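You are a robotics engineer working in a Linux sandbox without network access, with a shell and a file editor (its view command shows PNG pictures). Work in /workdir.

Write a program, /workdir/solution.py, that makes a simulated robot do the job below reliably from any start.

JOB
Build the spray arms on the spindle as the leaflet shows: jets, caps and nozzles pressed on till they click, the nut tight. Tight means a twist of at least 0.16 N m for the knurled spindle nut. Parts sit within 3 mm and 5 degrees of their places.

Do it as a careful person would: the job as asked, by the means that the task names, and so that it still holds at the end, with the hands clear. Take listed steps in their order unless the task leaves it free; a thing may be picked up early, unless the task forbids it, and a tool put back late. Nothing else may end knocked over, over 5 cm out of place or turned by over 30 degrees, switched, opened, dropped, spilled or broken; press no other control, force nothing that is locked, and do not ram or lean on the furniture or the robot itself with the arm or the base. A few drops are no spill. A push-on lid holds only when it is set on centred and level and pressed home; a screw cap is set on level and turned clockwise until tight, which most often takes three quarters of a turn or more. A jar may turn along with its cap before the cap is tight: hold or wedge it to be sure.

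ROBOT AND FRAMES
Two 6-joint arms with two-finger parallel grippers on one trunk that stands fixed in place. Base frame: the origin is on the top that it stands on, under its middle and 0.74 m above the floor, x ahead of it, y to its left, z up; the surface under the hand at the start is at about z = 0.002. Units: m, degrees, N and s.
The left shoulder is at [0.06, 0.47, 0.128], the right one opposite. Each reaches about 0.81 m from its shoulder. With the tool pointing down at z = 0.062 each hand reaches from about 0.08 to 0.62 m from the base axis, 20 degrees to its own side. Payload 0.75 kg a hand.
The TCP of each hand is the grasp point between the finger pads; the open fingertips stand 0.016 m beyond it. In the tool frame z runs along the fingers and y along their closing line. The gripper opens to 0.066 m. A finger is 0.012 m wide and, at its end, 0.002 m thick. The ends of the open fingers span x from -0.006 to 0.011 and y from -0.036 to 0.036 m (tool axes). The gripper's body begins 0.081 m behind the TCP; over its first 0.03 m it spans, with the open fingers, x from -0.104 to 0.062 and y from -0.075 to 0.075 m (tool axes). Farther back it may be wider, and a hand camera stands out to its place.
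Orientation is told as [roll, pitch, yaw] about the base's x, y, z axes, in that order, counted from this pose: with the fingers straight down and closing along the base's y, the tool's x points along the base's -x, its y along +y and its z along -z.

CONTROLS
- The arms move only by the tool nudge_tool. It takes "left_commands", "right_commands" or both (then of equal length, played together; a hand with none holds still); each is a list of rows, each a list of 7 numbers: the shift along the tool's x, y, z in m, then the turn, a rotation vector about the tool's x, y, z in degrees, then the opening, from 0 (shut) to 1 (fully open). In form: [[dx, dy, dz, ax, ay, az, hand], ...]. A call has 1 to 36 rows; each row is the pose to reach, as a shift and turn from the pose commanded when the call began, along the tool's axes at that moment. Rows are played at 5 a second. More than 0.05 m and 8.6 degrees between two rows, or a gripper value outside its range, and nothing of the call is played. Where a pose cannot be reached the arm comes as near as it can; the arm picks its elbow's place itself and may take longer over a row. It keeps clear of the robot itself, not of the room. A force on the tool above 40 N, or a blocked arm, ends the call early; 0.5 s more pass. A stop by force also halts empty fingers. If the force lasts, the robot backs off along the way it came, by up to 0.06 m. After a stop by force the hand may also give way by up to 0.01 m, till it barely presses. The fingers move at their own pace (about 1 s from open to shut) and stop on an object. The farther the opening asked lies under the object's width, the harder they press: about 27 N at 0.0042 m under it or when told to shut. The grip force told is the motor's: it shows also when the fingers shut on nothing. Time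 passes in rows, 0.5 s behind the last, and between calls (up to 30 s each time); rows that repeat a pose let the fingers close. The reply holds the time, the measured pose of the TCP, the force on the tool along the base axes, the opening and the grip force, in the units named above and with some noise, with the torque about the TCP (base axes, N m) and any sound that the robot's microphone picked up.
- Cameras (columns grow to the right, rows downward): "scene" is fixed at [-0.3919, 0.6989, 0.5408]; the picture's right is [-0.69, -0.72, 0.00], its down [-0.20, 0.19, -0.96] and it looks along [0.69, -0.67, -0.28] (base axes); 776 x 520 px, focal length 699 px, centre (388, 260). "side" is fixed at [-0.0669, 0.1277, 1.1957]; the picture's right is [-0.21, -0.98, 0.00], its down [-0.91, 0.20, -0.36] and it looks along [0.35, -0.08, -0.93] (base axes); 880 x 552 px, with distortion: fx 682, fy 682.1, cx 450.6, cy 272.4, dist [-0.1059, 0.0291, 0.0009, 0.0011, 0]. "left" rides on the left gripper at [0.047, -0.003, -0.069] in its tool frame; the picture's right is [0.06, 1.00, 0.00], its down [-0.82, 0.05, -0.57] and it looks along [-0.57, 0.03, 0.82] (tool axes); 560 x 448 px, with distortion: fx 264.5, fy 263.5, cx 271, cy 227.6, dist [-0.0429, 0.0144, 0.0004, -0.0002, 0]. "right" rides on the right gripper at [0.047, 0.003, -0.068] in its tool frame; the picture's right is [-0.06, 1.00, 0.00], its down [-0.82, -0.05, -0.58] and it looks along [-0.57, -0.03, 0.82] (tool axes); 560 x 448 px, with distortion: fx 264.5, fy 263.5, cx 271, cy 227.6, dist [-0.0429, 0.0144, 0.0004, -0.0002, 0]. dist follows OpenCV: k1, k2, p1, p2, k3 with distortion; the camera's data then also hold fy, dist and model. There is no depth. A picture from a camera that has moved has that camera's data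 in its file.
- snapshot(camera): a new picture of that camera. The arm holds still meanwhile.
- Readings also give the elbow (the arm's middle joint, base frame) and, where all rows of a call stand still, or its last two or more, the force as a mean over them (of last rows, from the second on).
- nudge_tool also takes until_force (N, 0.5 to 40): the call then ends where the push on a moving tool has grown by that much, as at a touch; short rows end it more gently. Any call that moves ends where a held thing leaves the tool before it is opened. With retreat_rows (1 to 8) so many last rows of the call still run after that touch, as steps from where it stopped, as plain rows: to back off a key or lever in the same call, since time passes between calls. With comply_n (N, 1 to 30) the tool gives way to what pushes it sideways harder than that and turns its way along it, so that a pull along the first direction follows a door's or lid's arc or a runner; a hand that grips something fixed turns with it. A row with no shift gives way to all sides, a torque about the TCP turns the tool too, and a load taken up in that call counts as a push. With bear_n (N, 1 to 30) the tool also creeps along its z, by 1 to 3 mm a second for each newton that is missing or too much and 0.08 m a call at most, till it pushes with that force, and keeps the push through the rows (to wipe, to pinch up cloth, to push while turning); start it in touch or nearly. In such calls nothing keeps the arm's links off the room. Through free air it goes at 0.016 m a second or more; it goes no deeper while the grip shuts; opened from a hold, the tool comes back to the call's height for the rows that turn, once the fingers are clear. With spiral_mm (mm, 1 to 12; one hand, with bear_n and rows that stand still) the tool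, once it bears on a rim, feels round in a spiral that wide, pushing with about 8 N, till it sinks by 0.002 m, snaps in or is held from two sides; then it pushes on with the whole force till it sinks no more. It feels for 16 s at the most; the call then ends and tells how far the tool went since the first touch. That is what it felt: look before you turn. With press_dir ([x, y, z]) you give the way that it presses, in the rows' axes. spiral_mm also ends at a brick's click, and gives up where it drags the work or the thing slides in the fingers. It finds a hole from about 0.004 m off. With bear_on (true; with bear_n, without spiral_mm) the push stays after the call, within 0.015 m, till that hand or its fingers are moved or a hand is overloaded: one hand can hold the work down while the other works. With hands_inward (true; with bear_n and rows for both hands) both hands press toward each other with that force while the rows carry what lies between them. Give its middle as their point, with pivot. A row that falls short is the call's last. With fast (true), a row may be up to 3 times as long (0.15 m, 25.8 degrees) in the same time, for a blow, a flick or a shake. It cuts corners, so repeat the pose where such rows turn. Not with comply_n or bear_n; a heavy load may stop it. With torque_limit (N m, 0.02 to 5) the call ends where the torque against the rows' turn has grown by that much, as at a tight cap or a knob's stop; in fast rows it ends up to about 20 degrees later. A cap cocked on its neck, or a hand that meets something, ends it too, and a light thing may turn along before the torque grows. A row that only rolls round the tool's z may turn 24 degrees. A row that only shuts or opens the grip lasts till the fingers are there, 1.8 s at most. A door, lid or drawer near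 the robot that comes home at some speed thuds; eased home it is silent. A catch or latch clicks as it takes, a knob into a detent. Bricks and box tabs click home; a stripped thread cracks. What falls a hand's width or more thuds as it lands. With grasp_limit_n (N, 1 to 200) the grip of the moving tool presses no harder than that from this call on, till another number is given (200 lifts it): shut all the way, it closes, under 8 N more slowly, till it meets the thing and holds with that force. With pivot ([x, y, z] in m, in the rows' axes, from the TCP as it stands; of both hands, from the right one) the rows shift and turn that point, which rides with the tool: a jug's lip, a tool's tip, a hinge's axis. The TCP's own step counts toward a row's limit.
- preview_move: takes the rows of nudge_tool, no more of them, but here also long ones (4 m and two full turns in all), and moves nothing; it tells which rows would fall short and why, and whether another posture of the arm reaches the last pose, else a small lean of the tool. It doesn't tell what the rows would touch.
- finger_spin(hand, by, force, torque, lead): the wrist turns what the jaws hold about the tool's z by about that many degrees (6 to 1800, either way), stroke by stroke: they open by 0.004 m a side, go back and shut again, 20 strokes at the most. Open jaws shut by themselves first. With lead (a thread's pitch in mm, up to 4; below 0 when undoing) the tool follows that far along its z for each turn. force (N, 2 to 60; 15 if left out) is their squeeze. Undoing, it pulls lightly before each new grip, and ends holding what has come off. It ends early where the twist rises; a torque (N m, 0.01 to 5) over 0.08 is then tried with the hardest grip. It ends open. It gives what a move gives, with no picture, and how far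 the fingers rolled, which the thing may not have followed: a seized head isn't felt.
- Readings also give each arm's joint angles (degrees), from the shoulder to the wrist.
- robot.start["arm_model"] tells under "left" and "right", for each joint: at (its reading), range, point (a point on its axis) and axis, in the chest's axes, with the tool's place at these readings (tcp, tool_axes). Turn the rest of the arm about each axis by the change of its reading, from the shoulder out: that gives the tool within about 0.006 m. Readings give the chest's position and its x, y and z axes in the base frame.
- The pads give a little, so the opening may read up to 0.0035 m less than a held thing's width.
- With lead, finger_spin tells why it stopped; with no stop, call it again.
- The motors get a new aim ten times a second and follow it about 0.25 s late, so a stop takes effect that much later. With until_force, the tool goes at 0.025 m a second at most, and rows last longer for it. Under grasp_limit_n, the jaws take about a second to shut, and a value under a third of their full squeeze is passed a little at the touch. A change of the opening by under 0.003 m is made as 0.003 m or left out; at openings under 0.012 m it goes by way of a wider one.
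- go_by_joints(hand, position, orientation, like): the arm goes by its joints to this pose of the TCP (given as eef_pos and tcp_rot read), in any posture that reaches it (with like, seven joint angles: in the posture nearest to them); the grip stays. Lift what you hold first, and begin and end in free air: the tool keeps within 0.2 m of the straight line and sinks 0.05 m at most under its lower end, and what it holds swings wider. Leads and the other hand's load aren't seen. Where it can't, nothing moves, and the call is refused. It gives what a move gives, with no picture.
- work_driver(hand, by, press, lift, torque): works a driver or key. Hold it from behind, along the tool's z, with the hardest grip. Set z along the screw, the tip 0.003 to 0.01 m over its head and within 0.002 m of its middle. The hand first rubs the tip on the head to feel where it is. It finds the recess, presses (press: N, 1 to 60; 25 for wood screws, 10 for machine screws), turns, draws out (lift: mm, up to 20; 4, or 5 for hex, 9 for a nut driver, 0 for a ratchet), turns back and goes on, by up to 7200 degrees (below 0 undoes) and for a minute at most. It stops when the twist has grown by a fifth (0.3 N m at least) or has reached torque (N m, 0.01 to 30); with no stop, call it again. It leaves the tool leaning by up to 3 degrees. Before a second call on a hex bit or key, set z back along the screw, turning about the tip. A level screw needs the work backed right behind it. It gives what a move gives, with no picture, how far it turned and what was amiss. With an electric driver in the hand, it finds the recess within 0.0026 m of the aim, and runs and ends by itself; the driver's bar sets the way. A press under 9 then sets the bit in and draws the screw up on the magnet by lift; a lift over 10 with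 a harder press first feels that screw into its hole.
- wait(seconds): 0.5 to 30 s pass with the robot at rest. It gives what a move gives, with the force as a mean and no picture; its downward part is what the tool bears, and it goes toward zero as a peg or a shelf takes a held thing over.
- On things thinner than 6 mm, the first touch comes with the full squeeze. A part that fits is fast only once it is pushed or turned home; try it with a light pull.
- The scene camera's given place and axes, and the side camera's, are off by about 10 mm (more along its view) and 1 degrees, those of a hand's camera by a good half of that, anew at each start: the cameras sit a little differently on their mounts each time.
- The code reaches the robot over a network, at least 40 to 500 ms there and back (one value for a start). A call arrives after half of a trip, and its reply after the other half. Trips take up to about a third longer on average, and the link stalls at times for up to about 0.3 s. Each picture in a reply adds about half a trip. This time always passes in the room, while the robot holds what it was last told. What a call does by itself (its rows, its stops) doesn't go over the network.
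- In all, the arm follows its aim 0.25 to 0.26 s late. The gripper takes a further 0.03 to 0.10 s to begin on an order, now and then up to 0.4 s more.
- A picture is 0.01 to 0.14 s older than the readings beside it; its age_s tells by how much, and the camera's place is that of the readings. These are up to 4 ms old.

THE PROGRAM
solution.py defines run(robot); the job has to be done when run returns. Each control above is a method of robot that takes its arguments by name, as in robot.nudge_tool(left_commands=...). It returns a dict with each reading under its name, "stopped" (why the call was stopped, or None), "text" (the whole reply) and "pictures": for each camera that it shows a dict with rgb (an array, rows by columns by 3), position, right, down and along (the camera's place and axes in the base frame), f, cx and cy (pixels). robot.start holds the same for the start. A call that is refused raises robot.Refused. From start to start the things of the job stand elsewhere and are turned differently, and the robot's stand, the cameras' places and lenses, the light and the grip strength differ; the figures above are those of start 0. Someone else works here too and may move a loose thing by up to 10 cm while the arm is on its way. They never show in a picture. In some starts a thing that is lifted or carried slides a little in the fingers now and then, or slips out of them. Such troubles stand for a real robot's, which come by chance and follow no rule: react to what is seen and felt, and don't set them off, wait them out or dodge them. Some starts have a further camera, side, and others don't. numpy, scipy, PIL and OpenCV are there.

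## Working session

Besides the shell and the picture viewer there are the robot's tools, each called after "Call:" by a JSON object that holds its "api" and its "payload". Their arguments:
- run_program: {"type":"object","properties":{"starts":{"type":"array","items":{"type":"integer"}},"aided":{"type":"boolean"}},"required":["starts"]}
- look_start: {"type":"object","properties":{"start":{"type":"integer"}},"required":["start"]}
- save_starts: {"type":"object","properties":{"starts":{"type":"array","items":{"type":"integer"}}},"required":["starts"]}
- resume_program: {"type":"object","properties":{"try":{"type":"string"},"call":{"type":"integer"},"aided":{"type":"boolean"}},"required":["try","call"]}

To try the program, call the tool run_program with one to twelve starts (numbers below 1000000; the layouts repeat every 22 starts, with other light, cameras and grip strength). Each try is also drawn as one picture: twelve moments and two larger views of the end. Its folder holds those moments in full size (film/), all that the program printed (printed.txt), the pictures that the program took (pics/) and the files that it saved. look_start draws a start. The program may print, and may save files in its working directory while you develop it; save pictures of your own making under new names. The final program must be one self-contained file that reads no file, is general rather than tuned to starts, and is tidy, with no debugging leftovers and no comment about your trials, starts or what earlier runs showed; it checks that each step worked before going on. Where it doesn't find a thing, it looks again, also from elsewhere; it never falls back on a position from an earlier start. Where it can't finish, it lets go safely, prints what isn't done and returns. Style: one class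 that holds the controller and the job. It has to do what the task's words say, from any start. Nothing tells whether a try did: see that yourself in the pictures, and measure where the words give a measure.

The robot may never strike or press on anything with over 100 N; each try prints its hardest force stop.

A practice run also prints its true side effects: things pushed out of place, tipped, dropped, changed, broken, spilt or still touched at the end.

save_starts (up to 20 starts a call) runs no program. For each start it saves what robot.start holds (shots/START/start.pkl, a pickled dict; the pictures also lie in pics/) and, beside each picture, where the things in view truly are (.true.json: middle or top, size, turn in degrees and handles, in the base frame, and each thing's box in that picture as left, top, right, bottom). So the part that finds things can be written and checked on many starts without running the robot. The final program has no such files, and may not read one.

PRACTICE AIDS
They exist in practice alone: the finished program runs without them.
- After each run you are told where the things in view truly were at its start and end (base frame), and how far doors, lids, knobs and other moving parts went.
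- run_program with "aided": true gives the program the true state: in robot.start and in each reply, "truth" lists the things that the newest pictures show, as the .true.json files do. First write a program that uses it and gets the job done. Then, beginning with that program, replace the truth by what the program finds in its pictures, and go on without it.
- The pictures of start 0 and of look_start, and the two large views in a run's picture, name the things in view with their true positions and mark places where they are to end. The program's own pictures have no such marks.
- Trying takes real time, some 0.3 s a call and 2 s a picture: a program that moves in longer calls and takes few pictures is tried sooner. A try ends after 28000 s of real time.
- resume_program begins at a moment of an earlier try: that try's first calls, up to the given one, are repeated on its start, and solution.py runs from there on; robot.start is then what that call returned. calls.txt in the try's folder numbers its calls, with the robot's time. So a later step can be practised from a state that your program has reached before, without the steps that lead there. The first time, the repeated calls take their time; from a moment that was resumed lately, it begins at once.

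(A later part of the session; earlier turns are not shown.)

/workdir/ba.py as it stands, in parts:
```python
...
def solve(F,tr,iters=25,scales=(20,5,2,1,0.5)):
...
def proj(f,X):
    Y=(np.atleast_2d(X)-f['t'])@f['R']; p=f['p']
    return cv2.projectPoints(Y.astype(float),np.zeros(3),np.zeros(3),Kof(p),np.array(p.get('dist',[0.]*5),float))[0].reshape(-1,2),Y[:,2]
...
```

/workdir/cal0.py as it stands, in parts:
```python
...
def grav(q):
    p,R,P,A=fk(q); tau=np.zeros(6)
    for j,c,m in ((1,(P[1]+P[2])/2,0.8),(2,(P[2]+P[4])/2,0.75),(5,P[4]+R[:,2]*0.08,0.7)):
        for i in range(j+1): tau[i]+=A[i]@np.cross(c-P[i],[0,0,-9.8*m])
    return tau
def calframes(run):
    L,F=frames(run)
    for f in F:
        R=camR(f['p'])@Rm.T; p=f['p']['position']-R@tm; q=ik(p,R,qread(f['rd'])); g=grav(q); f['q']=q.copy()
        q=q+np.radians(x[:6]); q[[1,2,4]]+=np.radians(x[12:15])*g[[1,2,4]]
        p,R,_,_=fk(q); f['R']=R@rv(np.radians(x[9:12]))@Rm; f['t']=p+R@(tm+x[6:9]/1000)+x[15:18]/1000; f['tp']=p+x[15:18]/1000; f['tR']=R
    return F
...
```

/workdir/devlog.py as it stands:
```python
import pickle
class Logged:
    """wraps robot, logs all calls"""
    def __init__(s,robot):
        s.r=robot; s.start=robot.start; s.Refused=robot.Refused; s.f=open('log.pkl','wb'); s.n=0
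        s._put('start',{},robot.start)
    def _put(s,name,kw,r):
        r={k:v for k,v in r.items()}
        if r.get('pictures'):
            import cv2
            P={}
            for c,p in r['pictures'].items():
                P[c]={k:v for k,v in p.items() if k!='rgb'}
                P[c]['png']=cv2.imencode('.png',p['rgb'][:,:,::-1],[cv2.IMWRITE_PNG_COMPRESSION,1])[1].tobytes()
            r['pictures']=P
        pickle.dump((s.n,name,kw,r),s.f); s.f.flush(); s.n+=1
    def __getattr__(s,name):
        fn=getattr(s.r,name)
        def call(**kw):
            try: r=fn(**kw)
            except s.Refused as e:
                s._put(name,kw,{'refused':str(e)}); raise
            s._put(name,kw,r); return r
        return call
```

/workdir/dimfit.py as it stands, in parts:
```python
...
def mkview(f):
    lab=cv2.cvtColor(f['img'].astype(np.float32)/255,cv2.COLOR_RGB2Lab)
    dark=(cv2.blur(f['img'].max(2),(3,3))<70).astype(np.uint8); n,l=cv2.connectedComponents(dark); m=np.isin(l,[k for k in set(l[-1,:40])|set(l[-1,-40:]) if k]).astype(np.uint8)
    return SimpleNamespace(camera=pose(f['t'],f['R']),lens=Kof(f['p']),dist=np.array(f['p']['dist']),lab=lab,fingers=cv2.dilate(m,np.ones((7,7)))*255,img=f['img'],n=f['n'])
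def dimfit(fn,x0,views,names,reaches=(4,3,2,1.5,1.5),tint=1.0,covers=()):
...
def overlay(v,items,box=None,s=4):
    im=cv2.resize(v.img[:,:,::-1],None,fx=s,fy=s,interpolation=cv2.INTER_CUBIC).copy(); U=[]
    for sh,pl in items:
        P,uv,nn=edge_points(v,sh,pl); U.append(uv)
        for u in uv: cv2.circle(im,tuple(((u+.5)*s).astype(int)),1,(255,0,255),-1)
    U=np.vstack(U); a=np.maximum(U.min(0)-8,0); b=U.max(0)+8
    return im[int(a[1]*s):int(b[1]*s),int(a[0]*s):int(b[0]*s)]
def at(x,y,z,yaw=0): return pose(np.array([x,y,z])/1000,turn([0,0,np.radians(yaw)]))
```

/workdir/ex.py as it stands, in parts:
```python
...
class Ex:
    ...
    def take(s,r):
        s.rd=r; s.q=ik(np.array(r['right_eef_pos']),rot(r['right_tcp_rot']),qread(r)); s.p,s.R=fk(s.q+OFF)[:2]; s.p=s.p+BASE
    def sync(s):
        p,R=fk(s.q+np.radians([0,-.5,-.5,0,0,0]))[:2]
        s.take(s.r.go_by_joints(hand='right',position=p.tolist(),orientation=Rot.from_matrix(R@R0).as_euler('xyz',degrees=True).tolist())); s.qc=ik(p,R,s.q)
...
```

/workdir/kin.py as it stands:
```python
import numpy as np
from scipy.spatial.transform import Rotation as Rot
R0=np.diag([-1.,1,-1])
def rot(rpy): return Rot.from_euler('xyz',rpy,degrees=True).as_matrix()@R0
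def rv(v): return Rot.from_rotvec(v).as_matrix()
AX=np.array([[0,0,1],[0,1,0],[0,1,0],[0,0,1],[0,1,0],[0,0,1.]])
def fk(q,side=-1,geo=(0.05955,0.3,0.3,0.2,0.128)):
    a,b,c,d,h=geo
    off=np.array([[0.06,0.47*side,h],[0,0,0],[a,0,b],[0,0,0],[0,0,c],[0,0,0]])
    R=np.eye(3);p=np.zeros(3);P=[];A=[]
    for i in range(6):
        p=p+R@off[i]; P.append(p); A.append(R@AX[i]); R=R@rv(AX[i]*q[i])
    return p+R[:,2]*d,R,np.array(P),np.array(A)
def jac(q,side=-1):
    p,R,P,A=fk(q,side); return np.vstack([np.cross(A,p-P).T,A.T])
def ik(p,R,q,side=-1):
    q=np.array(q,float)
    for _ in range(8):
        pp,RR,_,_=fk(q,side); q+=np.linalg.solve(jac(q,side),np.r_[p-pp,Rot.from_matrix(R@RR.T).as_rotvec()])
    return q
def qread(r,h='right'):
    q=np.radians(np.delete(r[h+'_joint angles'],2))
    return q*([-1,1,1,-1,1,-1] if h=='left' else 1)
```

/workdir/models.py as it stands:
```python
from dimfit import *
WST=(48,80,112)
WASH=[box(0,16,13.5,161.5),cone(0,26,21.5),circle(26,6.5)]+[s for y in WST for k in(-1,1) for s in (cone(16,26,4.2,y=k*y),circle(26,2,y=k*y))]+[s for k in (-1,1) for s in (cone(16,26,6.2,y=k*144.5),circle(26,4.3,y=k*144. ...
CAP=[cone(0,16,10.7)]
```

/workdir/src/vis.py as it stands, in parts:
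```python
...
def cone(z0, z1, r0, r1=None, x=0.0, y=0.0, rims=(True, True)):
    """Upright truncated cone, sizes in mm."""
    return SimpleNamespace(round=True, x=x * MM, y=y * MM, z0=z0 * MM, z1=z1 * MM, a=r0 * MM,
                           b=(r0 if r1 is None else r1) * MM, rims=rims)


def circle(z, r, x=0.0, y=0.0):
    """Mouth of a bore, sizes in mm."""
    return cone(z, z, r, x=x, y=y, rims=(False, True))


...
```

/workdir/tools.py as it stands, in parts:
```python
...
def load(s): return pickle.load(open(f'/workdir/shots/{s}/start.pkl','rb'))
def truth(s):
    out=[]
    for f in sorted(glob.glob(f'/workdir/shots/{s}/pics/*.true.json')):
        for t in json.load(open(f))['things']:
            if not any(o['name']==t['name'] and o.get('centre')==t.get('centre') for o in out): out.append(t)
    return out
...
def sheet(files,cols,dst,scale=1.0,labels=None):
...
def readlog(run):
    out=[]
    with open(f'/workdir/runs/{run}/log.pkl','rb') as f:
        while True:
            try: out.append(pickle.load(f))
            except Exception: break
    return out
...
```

View /workdir/tmp/a.png

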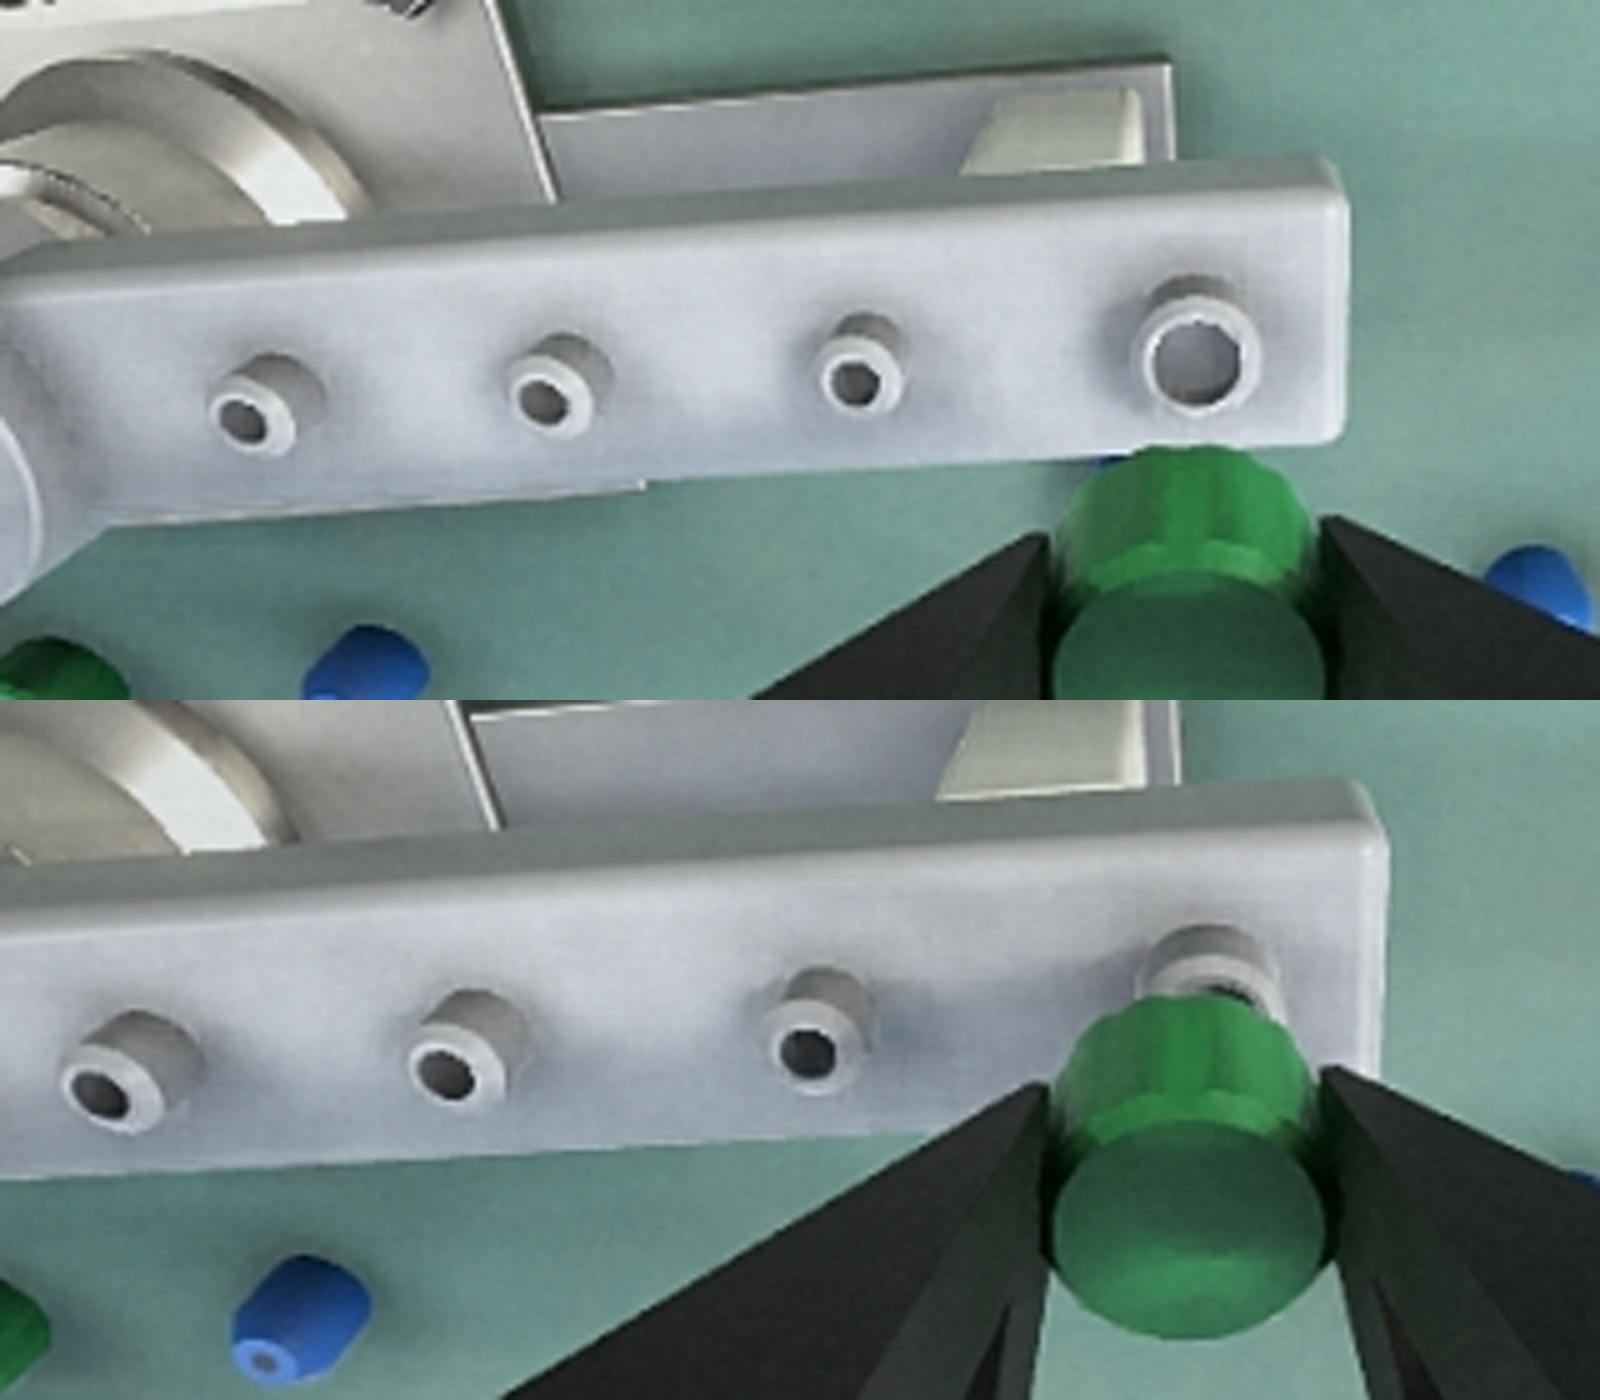

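```bash
cd /workdir; cat > t1.py <<'EOF'
from models import *
F=calframes('010_start0'); V={f['n']:mkview(f) for f in F}
def w(x):
    X,Y,Z,yaw,hx,hy,hb,r,r2,rm,R,R2,RM,a,b,c,d,hc=x
    sh=[box(0,hb,hx,hy),cone(0,26,21.5)]+[s for y in (a,b,c) for s in (cone(hb,26-hc,r,y=y),circle(26,rm,y=y))]+[cone(hb,26-hc,R,y=d),circle(26,RM,y=d)]
    return sh,at(X,Y,Z,yaw)
x=dimfit(w,[343,-229.5,54,-1,13.5,161.5,17,4.2,3,2,6.2,5,4.3,48,80,112,144.5,1],[V[6],V[20],V[26],V[29]],'X Y Z yaw hx hy hb r r2 rm R R2 RM a b c d hc')
def c(x):
    X,Y,Z,r,h,r2,h2=x; return [cone(0,h,r),cone(h,h2,r,r2,rims=(0,1))],at(X,Y,Z)
y=dimfit(c,[281,-62,2,10.7,14,9.5,16],[V[6],V[10],V[13]],'X Y Z r h r2 h2')
ims=[overlay(V[20],[w(x)],s=4),overlay(V[26],[w(x)],s=4)]+[overlay(V[k],[c(y)],s=6) for k in (6,10,13)]
sheet([ims[0][:700,:1400],np.hstack([cv2.resize(i,(450,500)) for i in ims[2:]])],1,'tmp/a.png')
EOF
python3 t1.py
```

```text
{'X': 342.47, 'Y': -228.51, 'Z': 54.58, 'yaw': -0.59, 'hx': 13.54, 'hy': 160.52, 'hb': 16.77, 'r': 4.12, 'r2': 3.0, 'rm': 2.32, 'R': 5.65, 'R2': 5.0, 'RM': 4.29, 'a': 46.73, 'b': 78.72, 'c': 110.72, 'd': 144.57, 'hc': 2.09} inl 0.59 738
{'X': 281.7, 'Y': -61.51, 'Z': 2.89, 'r': 10.89, 'h': 14.53, 'r2': 9.55, 'h2': 16.94} inl 0.8 373
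```

View /workdir/tmp/a.png

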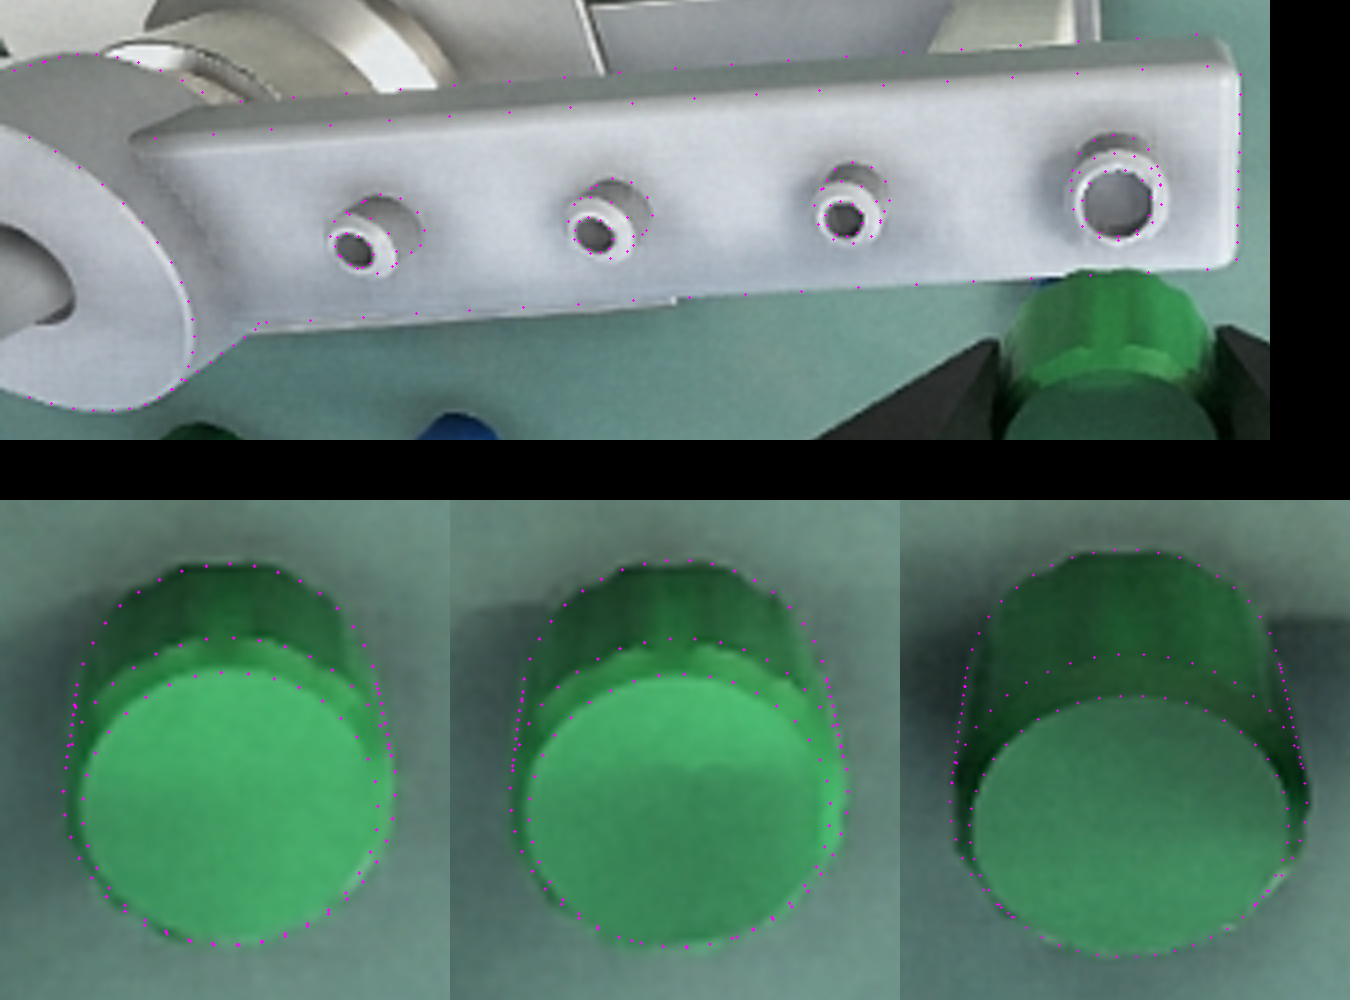

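```bash
cd /workdir
python3 -c "
from tools import *
R=[]
for s in range(22):
    T=truth(s)+[t for t in truth(s+22) ] if s+22<40 else truth(s)
    seen=[]
    for t in T:
        c=np.array(t['centre'][:2])
        if any(np.linalg.norm(c-o)<0.004 for o in seen): continue
        seen.append(c)
        R.append((np.linalg.norm(c-[.06,-.47]),np.linalg.norm(c-[.06,.47]),s,t['name'],c))
R.sort(key=lambda r:-r[0]); print(len(R))
for r in R[:32]: print('%.3f %.3f'%r[:2],*r[2:])
print()
for r in R[-14:]: print('%.3f %.3f'%r[:2],*r[2:])
print([r[2:] for r in R if r[4][0]>0.47 and 'arm' not in r[3]])
"
```

```text
352
0.720 0.708 16 drive jet [0.598 0.009]
0.692 0.498 10 wash jet [0.417 0.123]
0.684 0.469 12 wash jet [0.385 0.132]
0.669 0.525 12 flushing cap [0.424 0.091]
0.654 0.488 7 drive jet [0.379 0.101]
0.646 0.560 13 wash jet [0.436 0.055]
0.644 0.514 20 drive jet [0.395 0.08 ]
0.627 0.483 21 wash jet [0.352 0.085]
0.626 0.570 11 flushing cap [0.429 0.036]
0.620 0.563 15 flushing cap [0.418 0.036]
0.616 0.490 1 drive jet [0.348 0.074]
0.614 0.445 21 flushing cap [0.3   0.095]
0.612 0.559 5 drive jet [0.409 0.033]
0.611 0.658 15 wash arm [ 0.486 -0.032]
0.609 0.668 11 wash arm [ 0.491 -0.04 ]
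0.607 0.659 12 wash arm [ 0.484 -0.035]
0.606 0.552 12 spacer sleeve [0.398 0.033]
0.605 0.656 6 wash arm [ 0.48  -0.034]
0.605 0.478 20 flushing cap [0.327 0.073]
0.605 0.441 19 drive jet [0.286 0.091]
0.601 0.574 10 flushing cap [0.413 0.017]
0.600 0.470 18 wash jet [0.314 0.074]
0.598 0.466 9 wash jet [0.307 0.075]
0.597 0.588 13 flushing cap [0.421 0.006]
0.597 0.525 14 flushing cap [0.366 0.043]
0.596 0.646 2 wash arm [ 0.465 -0.033]
0.595 0.474 8 flushing cap [0.313 0.069]
0.595 0.481 16 flushing cap [0.32  0.065]
0.594 0.666 20 wash arm [ 0.478 -0.048]
0.593 0.439 17 flushing cap [0.27  0.085]
0.593 0.520 0 drive jet [0.357 0.043]
0.593 0.640 17 wash arm [ 0.458 -0.031]

0.189 0.787 10 rinse nozzle [ 0.161 -0.31 ]
0.188 0.778 3 rinse nozzle [ 0.147 -0.303]
0.188 0.893 0 thrust washer [ 0.236 -0.405]
0.183 0.837 5 rinse nozzle [ 0.202 -0.355]
0.181 0.991 9 bearing ring [ 0.238 -0.505]
0.176 0.876 6 thrust washer [ 0.218 -0.392]
0.175 0.942 9 rinse nozzle [ 0.234 -0.456]
0.158 0.957 18 bearing ring [ 0.218 -0.474]
0.158 0.981 6 rinse nozzle [ 0.215 -0.499]
0.157 0.787 13 drive jet [ 0.092 -0.316]
0.149 0.844 17 bearing ring [ 0.167 -0.367]
0.145 0.813 8 bearing ring [ 0.124 -0.34 ]
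0.144 0.936 21 bearing ring [ 0.203 -0.455]
0.133 0.850 21 spacer sleeve [ 0.153 -0.375]
[(16, 'drive jet', array([0.598, 0.009])), (21, 'rinse nozzle', array([ 0.563, -0.536])), (15, 'thrust washer', array([ 0.551, -0.506])), (16, 'thrust washer', array([ 0.51, -0.51]))]
```

```bash
cd /workdir; cat > t2.py <<'EOF'
from ba import *
from kin import *
from cal0 import grav
L=readlog('012_start0'); rows=[]
for n,name,kw,r in L[1:]:
    if 'refused' in r: break
    if name=='go_by_joints': P=np.array(kw['position']); R=rot(kw['orientation'])
    elif name=='nudge_tool':
        w=np.array(kw['right_commands'][-1]); P=P+R@w[:3]; R=R@rv(np.radians(w[3:6]))
    q=ik(np.array(r['right_eef_pos']),rot(r['right_tcp_rot']),qread(r)); qc=ik(P,R,q)
    rows.append(np.r_[qc-q,r['right_ft_force'],r['right_torque'],jac(q).T@np.r_[r['right_ft_force'],r['right_torque']]])
A=np.array(rows)[5:]; M=np.c_[A[:,:6],np.ones(len(A))]
for j in range(6):
    c=np.linalg.lstsq(M,A[:,12+j],rcond=None)[0]; print(j,c.round(1),(M@c-A[:,12+j]).std().round(2),A[:,12+j].std().round(2),A[:,12+j].min().round(2),A[:,12+j].max().round(2))
print(grav(q))
print(np.c_[np.degrees(A[:,:3]),A[:,12:15],A[:,6:9]][::3].round(2))
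print(L[0][3]['arm_model']['right'])
EOF
python3 t2.py
```

```text
0 [ 10.7   2.4 -11.5 -33.  -13.4 -15.   -0. ] 0.23 0.26 -0.57 0.73
1 [  26.   -54.5 -122.7  -43.  -129.3  -16.6   -1.5] 0.46 1.31 -1.85 2.67
2 [ -40.9  104.6 -155.3 -117.2 -310.9  -46.3    0.7] 1.03 1.45 -3.55 2.72
3 [-14.3   0.5  -6.1 -14.3  -4.9  -4.9   0. ] 0.11 0.14 -0.25 0.38
4 [ -48.9  106.2  -60.8  -63.3 -177.   -24.3    1.3] 0.5 0.91 -2.69 1.63
5 [-6.2  0.3 -1.  -3.8 -0.4 -0.1  0. ] 0.02 0.03 -0.06 0.07
[ 0.     6.311  3.034 -0.02  -0.036 -0.   ]
[[-0.02 -0.54 -0.6   0.22 -0.49  0.01 -1.2  -0.7   1.  ]
 [-0.04 -0.57 -0.57 -0.04  0.6   2.52 -5.4  -7.   -1.6 ]
 [ 0.07 -0.49 -0.38 -0.36 -1.34 -1.25  1.9   1.2   3.5 ]
 [ 0.12 -0.3  -0.6  -0.12 -0.66 -0.29 -0.1  -0.7   1.2 ]
 [ 0.04 -0.13 -0.68 -0.1  -1.31 -0.92  0.4   0.2   2.8 ]
 [ 0.17 -0.14 -0.47  0.12 -1.28 -0.74 -0.2   0.1   3.  ]
 [ 0.15 -0.16 -0.52 -0.22 -0.14  1.46 -3.5  -5.5  -0.1 ]
 [ 0.24 -0.14 -0.33  0.4  -1.14 -0.61 -0.7   0.4   2.8 ]
 [ 0.09 -0.4  -0.28  0.02 -1.17 -0.98  0.7   0.9   2.6 ]
 [ 0.28 -0.3  -0.23  0.09 -1.69 -1.89  1.9   2.9   3.6 ]
 [ 0.15 -0.35 -0.19  0.27 -1.03 -0.46 -0.6   0.    2.6 ]
 [ 0.16 -0.36 -0.27 -0.09 -1.11 -0.45 -0.2  -0.7   2.7 ]
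 [ 0.01 -0.54 -0.35  0.12  0.49  2.72 -6.2  -7.8  -1.2 ]
 [-0.17 -0.75 -0.48  0.06 -0.01  0.5  -1.   -1.1   0.8 ]
 [-0.18 -0.93 -0.42 -0.25  0.14  0.83 -1.2  -2.5   0.1 ]
 [-0.1  -1.13 -0.53  0.11  1.36  2.27 -3.9  -4.8  -3.3 ]
 [-0.06 -1.27 -0.57  0.44  1.27  1.6  -2.8  -2.1  -2.7 ]
 [-0.15 -1.41 -0.48  0.15  2.05  2.26 -2.8  -3.1  -4.5 ]
 [-0.17 -1.55 -0.61 -0.06  1.93  1.15 -0.2  -0.3  -4.8 ]
 [-0.16 -1.67 -0.73  0.11  2.49  1.9  -1.4  -1.2  -5.7 ]
 [-0.06 -1.76 -0.8   0.23  1.19 -1.47  5.1   7.3  -2.6 ]
 [-0.24 -1.85 -0.51  0.06  2.19  1.47 -0.7  -0.5  -5.1 ]
 [-0.25 -1.94 -0.37  0.26  2.67  1.83 -1.3  -0.5  -6.3 ]
 [-0.28 -1.93 -0.49 -0.02  1.05 -2.08  6.8   8.6  -2.3 ]
 [-0.32 -1.7  -0.68 -0.08  0.7  -1.51  4.9   6.   -1.6 ]
 [-0.19 -1.88 -0.43 -0.23  2.15  1.64 -0.7  -1.5  -5.1 ]
 [-0.2  -1.96 -0.37  0.73  2.05  0.36  1.1   3.8  -4.4 ]
 [-0.17 -1.8  -0.61  0.25  1.53 -0.29  2.9   4.4  -2.9 ]
 [-0.16 -1.95 -0.34  0.01  1.72  0.41  1.8   2.3  -3.3 ]
 [-0.11 -1.91 -0.14 -0.14  1.29 -0.69  4.3   4.8  -2.1 ]
 [ 0.12 -1.59 -0.14  0.15  1.06 -1.1   4.1   5.4  -2.6 ]
 [ 0.06 -0.93 -0.12 -0.39 -1.55 -2.86  5.3   5.1   3.  ]
 [ 0.2  -0.53  0.11 -0.27 -0.32  0.66 -1.8  -3.3   0.3 ]
 [ 0.13 -0.3  -0.39 -0.28 -1.16 -0.46 -0.2  -1.3   2.3 ]
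 [ 0.21 -0.44 -0.19 -0.16 -1.15 -0.22 -1.   -2.    2.1 ]]
{'at': [17.78, -10.31, 0.0, 83.2, -0.03, 107.89, 17.67], 'range': [[-175.0, 175.0], [-104.0, 70.0], [0.0, 0.0], [2.0, 178.0], [-175.0, 175.0], [-105.0, 126.0], [-175.0, 175.0]], 'point': [[0.06, -0.47, -0.048], [0.06, -0.47, 0.0], [0.06, -0.47, 0.0], [0.0647, -0.4685, 0.3058], [0.2467, -0.4101, 0.3647], [0.3377, -0.3809, 0.3941], [0.3364, -0.3814, 0.2894]], 'axis': [[0.0, 0.0, 1.0], [-0.3054, 0.9522, 0.0], [0.0, 0.0, 0.0], [-0.3054, 0.9522, 0.0], [0.9101, 0.2919, 0.2941], [-0.3053, 0.9523, -0.0006], [-0.0129, -0.0047, -0.9999]], 'slides': [False, False, False, False, False, False, False], 'tcp': [0.3352, -0.3819, 0.1944], 'tool_axes': [[-0.9999, -0.001, 0.0121], [-0.001, 1.0, -0.0047], [-0.0121, -0.0047, -0.9999]]}
```

```bash
cd /workdir; cat > t3.py <<'EOF'
from models import *
F=calframes('010_start0')+calframes('008_start0'); 
ims=[]
for f in (F[0],F[6]):
    w=f['rd']['right_gripper_width']; im=cv2.resize(((f['img'][:,:,::-1]/255.)**.55*255).astype(np.uint8),None,fx=1.5,fy=1.5,interpolation=cv2.INTER_CUBIC).copy()
    for sg in(-1,1):
        def P(x,y,z): return tuple(((proj(f,f['tp']+f['tR']@np.array([x/1000,sg*(w/2+y/1000),z/1000]))[0][0]+.5)*1.5).astype(int))
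        for a,b in (((-1,0,17),(-14,0,-38)),((9,0,17),(22,0,-38)),((9,2,17),(18,20,-38)),((-1,2,17),(-10,20,-38)),((9,2,17),(9,0,17))):
            for t in np.linspace(0,1,12): cv2.circle(im,P(*(np.array(a)*(1-t)+np.array(b)*t)),1,(0,255,255),-1)
    ims.append(im)
sheet(ims,2,'tmp/a.png')
for s in range(0,22,3):
    r=load(s); print(r['chest position'],r['chest axes'][0],(fk(qread(r))[0]-r['right_eef_pos']).round(4),r['right_eef_pos'],r['pictures']['right']['f'],r['pictures']['right']['cx'],r['pictures']['right']['dist'],list(r['pictures']))
EOF
python3 t3.py
```

```text
[-0.0, -0.0002, 0.128] [1.0, -0.0002, 0.0] [ 0.  0. -0.] [0.335, -0.3818, 0.3224] 264.5 271.0 [-0.043  0.014  0.    -0.     0.   ] ['scene', 'right', 'left', 'side']
[0.0, -0.0, 0.1279] [1.0, -0.0002, 0.0] [-0.  0. -0.] [0.2402, -0.3427, 0.3731] 264.5 271.0 [-0.043  0.014  0.    -0.     0.   ] ['scene', 'right', 'left', 'side']
[0.0001, -0.0001, 0.1279] [1.0, -0.0002, 0.0] [ 0.     0.    -0.001] [0.2984, -0.3835, 0.3455] 264.5 271.0 [-0.043  0.014  0.    -0.     0.   ] ['scene', 'right', 'left', 'side']
[0.0002, -0.0001, 0.1282] [1.0, -0.0002, 0.0] [0. 0. 0.] [0.3343, -0.4968, 0.3224] 264.5 271.0 [-0.043  0.014  0.    -0.     0.   ] ['scene', 'right', 'left', 'side']
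[-0.0, -0.0001, 0.1279] [1.0, 0.0, 0.0] [-0.     0.    -0.001] [0.3066, -0.3209, 0.3226] 264.5 271.0 [-0.043  0.014  0.    -0.     0.   ] ['scene', 'right', 'left', 'side']
[-0.0, 0.0001, 0.1281] [1.0, -0.0002, 0.0] [-0.  0. -0.] [0.3407, -0.3799, 0.3222] 264.5 271.0 [-0.043  0.014  0.    -0.     0.   ] ['scene', 'right', 'left', 'side']
[-0.0001, -0.0001, 0.128] [1.0, -0.0002, 0.0] [ 0.     0.    -0.001] [0.2574, -0.3302, 0.3495] 264.5 271.0 [-0.043  0.014  0.    -0.     0.   ] ['scene', 'right', 'left', 'side']
[0.0001, -0.0001, 0.1282] [1.0, -0.0002, 0.0] [ 0. -0. -0.] [0.3184, -0.3509, 0.3229] 264.5 271.0 [-0.043  0.014  0.    -0.     0.   ] ['scene', 'right', 'left', 'side']
```

View /workdir/tmp/a.png

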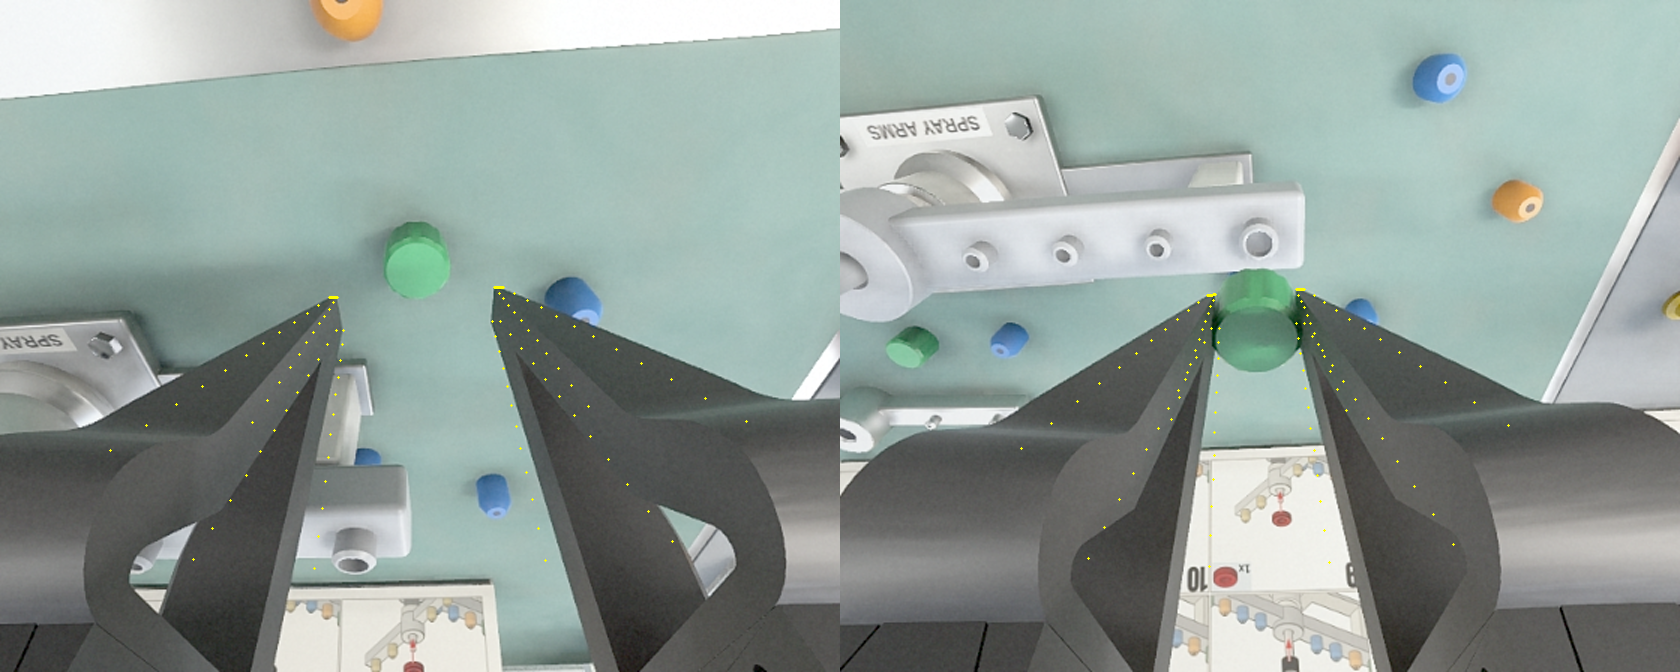

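```bash
cd /workdir; cat > t3.py <<'EOF'
from models import *
from scipy.optimize import least_squares
F=calframes('010_start0'); A,B=F[0],F[6]
def fit(obs,x0):
    def r(x): return np.concatenate([(proj(f,f['tp']+f['tR']@np.array([x[0],sg*(f['rd']['right_gripper_width']*500+x[1]),x[2]])/1000)[0][0]+.5)*1.5-uv for f,sg,uv in obs])
    s=least_squares(r,x0); print(s.x,abs(s.fun).max())
fit([(A,-1,(90,428)),(A,1,(752,399)),(B,-1,(170,428)),(B,1,(676,403))],[20,20,-30])
fit([(A,-1,(262,672)),(A,1,(612,672)),(B,-1,(330,672)),(B,1,(540,672))],[-10,0,-50])
EOF
python3 t3.py
```

```text
[ 22.475  19.061 -38.604] 7.150600366028925
[-11.37    4.028 -53.619] 4.650477558854391
```

```bash
cd /workdir; cat > solution.py <<'EOF'
import sys,pickle; sys.path.insert(0,'/workdir')
from ex import *
def run(robot):
    e=Ex(robot); e.sync(); A=[0,0,0]
    def cmd(Q):
        pc,Rc=fk(e.qc)[:2]; rows=[]
        for qn in Q:
            pp,RR=fk(qn)[:2]; rows.append(list(Rc.T@(pp-pc))+list(Rot.from_matrix(Rc.T@RR).as_rotvec(degrees=True))+[1])
        e.take(e.r.nudge_tool(right_commands=rows)); e.qc=qn
        p,R,P,Ax=fk(qs); J=np.cross(Ax,p-P).T[:2,[3,4]]
        return np.degrees(np.linalg.solve(J,(np.array(e.rd['right_eef_pos'])-p)[:2])),np.degrees(e.q-qs)[:3]
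    qs=e.q.copy(); q0=qs+np.radians([0,-.9,-.5,0,0,0]); d=np.radians([0,0,0,1,1,0])
    for a in (0,0,0,0,.1,.1,.1,.2,.2,.2,.3,.3,.3,.4,.4,.4): print('runup',a,*cmd([q0+d*(a-1),q0+d*(a-1),q0+d*a]))
    for a in (0,0,0,.1,.1,.2,.2,.3,.3,.4,.4): print('rundown',a,*cmd([q0+d*(a+1),q0+d*(a+1),q0+d*a]))
    for a in (0,0,0,.1,.1,.2,.2,.3,.3,.4,.4): print('dither',a,*cmd([q0+d*(a+k) for k in (.6,-.5,.4,-.3,.2,-.1,0)]))
    for k in range(2):
        cmd([q0-d]); print(np.array([cmd([q0+d*a])[0] for a in np.arange(-.5,.9,.1)]).T)
EOF
```

```text
(no output)
```

Call:
{"api": "resume_program", "payload": {"try": "012_start0", "call": 4}}

```text
start 0: the program ran to its end; ended at 97 s after 69 calls; force stops 0; side effects: none; picture: runs/013_start0/film.png
truly, at the start (base frame, m): bearing ring middle [0.211, -0.231, 0.007], turned -126.0 degrees; wash arm middle [0.475, -0.066, 0.015], turned -91.0 degrees; spacer sleeve middle [0.293, -0.477, 0.013], turned -52.0 degrees; bearing ring middle [0.238, -0.326, 0.008], turned 7.0 degrees; rinse arm middle [0.475, -0.368, 0.017], turned -92.0 degrees; thrust washer middle [0.236, -0.405, 0.007], turned 174.0 degrees; drive jet middle [0.211, -0.075, 0.009], turned 97.0 degrees; wash jet middle [0.394, -0.095, 0.011], turned 148.0 degrees; wash jet middle [0.303, -0.006, 0.011], turned -33.0 degrees; wash jet middle [0.419, -0.028, 0.011], turned 136.0 degrees; wash jet middle [0.421, -0.24, 0.011], turned 100.0 degrees; drive jet middle [0.357, 0.043, 0.011], turned 156.0 degrees; flushing cap middle [0.422, -0.303, 0.01], turned -104.0 degrees; flushing cap middle [0.281, -0.062, 0.01], turned -111.0 degrees; rinse nozzle middle [0.249, -0.512, 0.011], turned -17.0 degrees; rinse nozzle middle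 [0.163, -0.159, 0.009], turned 106.0 degrees
truly, at the end (base frame, m): bearing ring middle [0.211, -0.231, 0.007], turned -126.0 degrees; wash arm middle [0.475, -0.066, 0.015], turned -91.0 degrees; spacer sleeve middle [0.293, -0.477, 0.013], turned -52.0 degrees; bearing ring middle [0.238, -0.326, 0.008], turned 7.0 degrees; rinse arm middle [0.475, -0.368, 0.017], turned -92.0 degrees; thrust washer middle [0.236, -0.405, 0.007], turned 174.0 degrees; drive jet middle [0.211, -0.075, 0.009], turned 97.0 degrees; wash jet middle [0.394, -0.095, 0.011], turned 148.0 degrees; wash jet middle [0.303, -0.006, 0.011], turned -33.0 degrees; wash jet middle [0.419, -0.028, 0.011], turned 136.0 degrees; wash jet middle [0.421, -0.24, 0.011], turned 100.0 degrees; drive jet middle [0.357, 0.043, 0.011], turned 156.0 degrees; flushing cap middle [0.422, -0.303, 0.01], turned -104.0 degrees; flushing cap middle [0.281, -0.062, 0.01], turned -111.0 degrees; rinse nozzle middle [0.249, -0.512, 0.011], turned -17.0 degrees; rinse nozzle middle [0.163, -0.159, 0.009], turned 106.0 degrees
runup 0 [-0.384 -0.446] [-0.049  0.084 -0.159]
runup 0 [-0.028 -0.058] [-0.012  0.04  -0.065]
runup 0 [-0.379 -0.223] [-0.031  0.082 -0.154]
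runup 0 [-0.166 -0.532] [-0.043  0.073 -0.14 ]
runup 0.1 [-0.251 -0.196] [-0.037  0.066 -0.049]
runup 0.1 [ 0.04  -0.188] [-0.034  0.027 -0.005]
runup 0.1 [-0.21  -0.017] [-0.028  0.026 -0.043]
runup 0.2 [-0.229 -0.362] [-0.01  -0.024  0.052]
runup 0.2 [-0.137  0.076] [-0.032  0.018  0.049]
runup 0.2 [-0.255  0.13 ] [-0.022 -0.009  0.072]
runup 0.3 [-0.014 -0.121] [-0.032  0.027 -0.043]
runup 0.3 [0.265 0.134] [-0.018 -0.017  0.071]
runup 0.3 [ 0.027 -0.125] [0.02  0.011 0.079]
runup 0.4 [0.37  0.142] [-0.033 -0.027  0.128]
runup 0.4 [ 0.073 -0.09 ] [-0.02  -0.037  0.118]
runup 0.4 [-0.04   0.188] [-0.026 -0.016  0.106]
rundown 0 [0.138 0.29 ] [-0.02  -0.017  0.052]
rundown 0 [0.124 0.353] [-0.025 -0.06   0.121]
rundown 0 [0.216 0.425] [ 0.004 -0.05  -0.069]
rundown 0.1 [0.292 0.192] [-0.006 -0.102 -0.008]
rundown 0.1 [0.279 0.438] [-0.029 -0.074 -0.029]
rundown 0.2 [0.421 0.585] [-0.013 -0.074 -0.2  ]
rundown 0.2 [0.394 0.527] [-0.024 -0.045 -0.303]
rundown 0.3 [0.479 0.191] [-0.03  -0.021 -0.345]
rundown 0.3 [0.672 0.414] [ 0.006 -0.006 -0.209]
rundown 0.4 [0.509 0.8  ] [-0.022 -0.062 -0.096]
rundown 0.4 [0.712 0.226] [-0.019 -0.079 -0.055]
dither 0 [ 0.1   -0.032] [ 0.017 -0.08  -0.087]
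dither 0 [ 0.013 -0.246] [-0.012 -0.03  -0.169]
dither 0 [-0.05  -0.076] [-0.013 -0.071 -0.005]
dither 0.1 [0.105 0.192] [ 0.009 -0.11   0.099]
dither 0.1 [0.21  0.201] [ 0.019 -0.079  0.031]
dither 0.2 [0.183 0.326] [ 0.033 -0.118  0.056]
dither 0.2 [0.22  0.281] [ 0.048 -0.087  0.006]
dither 0.3 [0.338 0.227] [ 0.013 -0.116  0.073]
dither 0.3 [0.293 0.375] [ 0.011 -0.059  0.004]
dither 0.4 [0.403 0.424] [-0.003 -0.116  0.057]
dither 0.4 [0.366 0.285] [ 0.016 -0.048  0.006]
[[-0.398 -0.357 -0.302 -0.078 -0.078 -0.097  0.096  0.096  0.1    0.465  0.406  0.411  0.641  0.641]
 [-0.384 -0.388 -0.456 -0.317 -0.317 -0.295 -0.072 -0.072 -0.032  0.07   0.097  0.138  0.866  0.866]]
[[-0.553 -0.53  -0.525 -0.52  -0.187 -0.187 -0.182  0.005  0.028  0.014  0.356  0.366  0.678  0.655]
 [-0.285 -0.267 -0.227 -0.187  0.001  0.001  0.041  0.04   0.058  0.121  0.205  0.285  1.005  0.987]]
```

```bash
cd /workdir; cat runs/013*/printed.txt
```

```text
runup 0 [-0.384 -0.446] [-0.049  0.084 -0.159]
runup 0 [-0.028 -0.058] [-0.012  0.04  -0.065]
runup 0 [-0.379 -0.223] [-0.031  0.082 -0.154]
runup 0 [-0.166 -0.532] [-0.043  0.073 -0.14 ]
runup 0.1 [-0.251 -0.196] [-0.037  0.066 -0.049]
runup 0.1 [ 0.04  -0.188] [-0.034  0.027 -0.005]
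runup 0.1 [-0.21  -0.017] [-0.028  0.026 -0.043]
runup 0.2 [-0.229 -0.362] [-0.01  -0.024  0.052]
runup 0.2 [-0.137  0.076] [-0.032  0.018  0.049]
runup 0.2 [-0.255  0.13 ] [-0.022 -0.009  0.072]
runup 0.3 [-0.014 -0.121] [-0.032  0.027 -0.043]
runup 0.3 [0.265 0.134] [-0.018 -0.017  0.071]
runup 0.3 [ 0.027 -0.125] [0.02  0.011 0.079]
runup 0.4 [0.37  0.142] [-0.033 -0.027  0.128]
runup 0.4 [ 0.073 -0.09 ] [-0.02  -0.037  0.118]
runup 0.4 [-0.04   0.188] [-0.026 -0.016  0.106]
rundown 0 [0.138 0.29 ] [-0.02  -0.017  0.052]
rundown 0 [0.124 0.353] [-0.025 -0.06   0.121]
rundown 0 [0.216 0.425] [ 0.004 -0.05  -0.069]
rundown 0.1 [0.292 0.192] [-0.006 -0.102 -0.008]
rundown 0.1 [0.279 0.438] [-0.029 -0.074 -0.029]
rundown 0.2 [0.421 0.585] [-0.013 -0.074 -0.2  ]
rundown 0.2 [0.394 0.527] [-0.024 -0.045 -0.303]
rundown 0.3 [0.479 0.191] [-0.03  -0.021 -0.345]
rundown 0.3 [0.672 0.414] [ 0.006 -0.006 -0.209]
rundown 0.4 [0.509 0.8  ] [-0.022 -0.062 -0.096]
rundown 0.4 [0.712 0.226] [-0.019 -0.079 -0.055]
dither 0 [ 0.1   -0.032] [ 0.017 -0.08  -0.087]
dither 0 [ 0.013 -0.246] [-0.012 -0.03  -0.169]
dither 0 [-0.05  -0.076] [-0.013 -0.071 -0.005]
dither 0.1 [0.105 0.192] [ 0.009 -0.11   0.099]
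dither 0.1 [0.21  0.201] [ 0.019 -0.079  0.031]
dither 0.2 [0.183 0.326] [ 0.033 -0.118  0.056]
dither 0.2 [0.22  0.281] [ 0.048 -0.087  0.006]
dither 0.3 [0.338 0.227] [ 0.013 -0.116  0.073]
dither 0.3 [0.293 0.375] [ 0.011 -0.059  0.004]
dither 0.4 [0.403 0.424] [-0.003 -0.116  0.057]
dither 0.4 [0.366 0.285] [ 0.016 -0.048  0.006]
[[-0.398 -0.357 -0.302 -0.078 -0.078 -0.097  0.096  0.096  0.1    0.465  0.406  0.411  0.641  0.641]
 [-0.384 -0.388 -0.456 -0.317 -0.317 -0.295 -0.072 -0.072 -0.032  0.07   0.097  0.138  0.866  0.866]]
[[-0.553 -0.53  -0.525 -0.52  -0.187 -0.187 -0.182  0.005  0.028  0.014  0.356  0.366  0.678  0.655]
 [-0.285 -0.267 -0.227 -0.187  0.001  0.001  0.041  0.04   0.058  0.121  0.205  0.285  1.005  0.987]]
```

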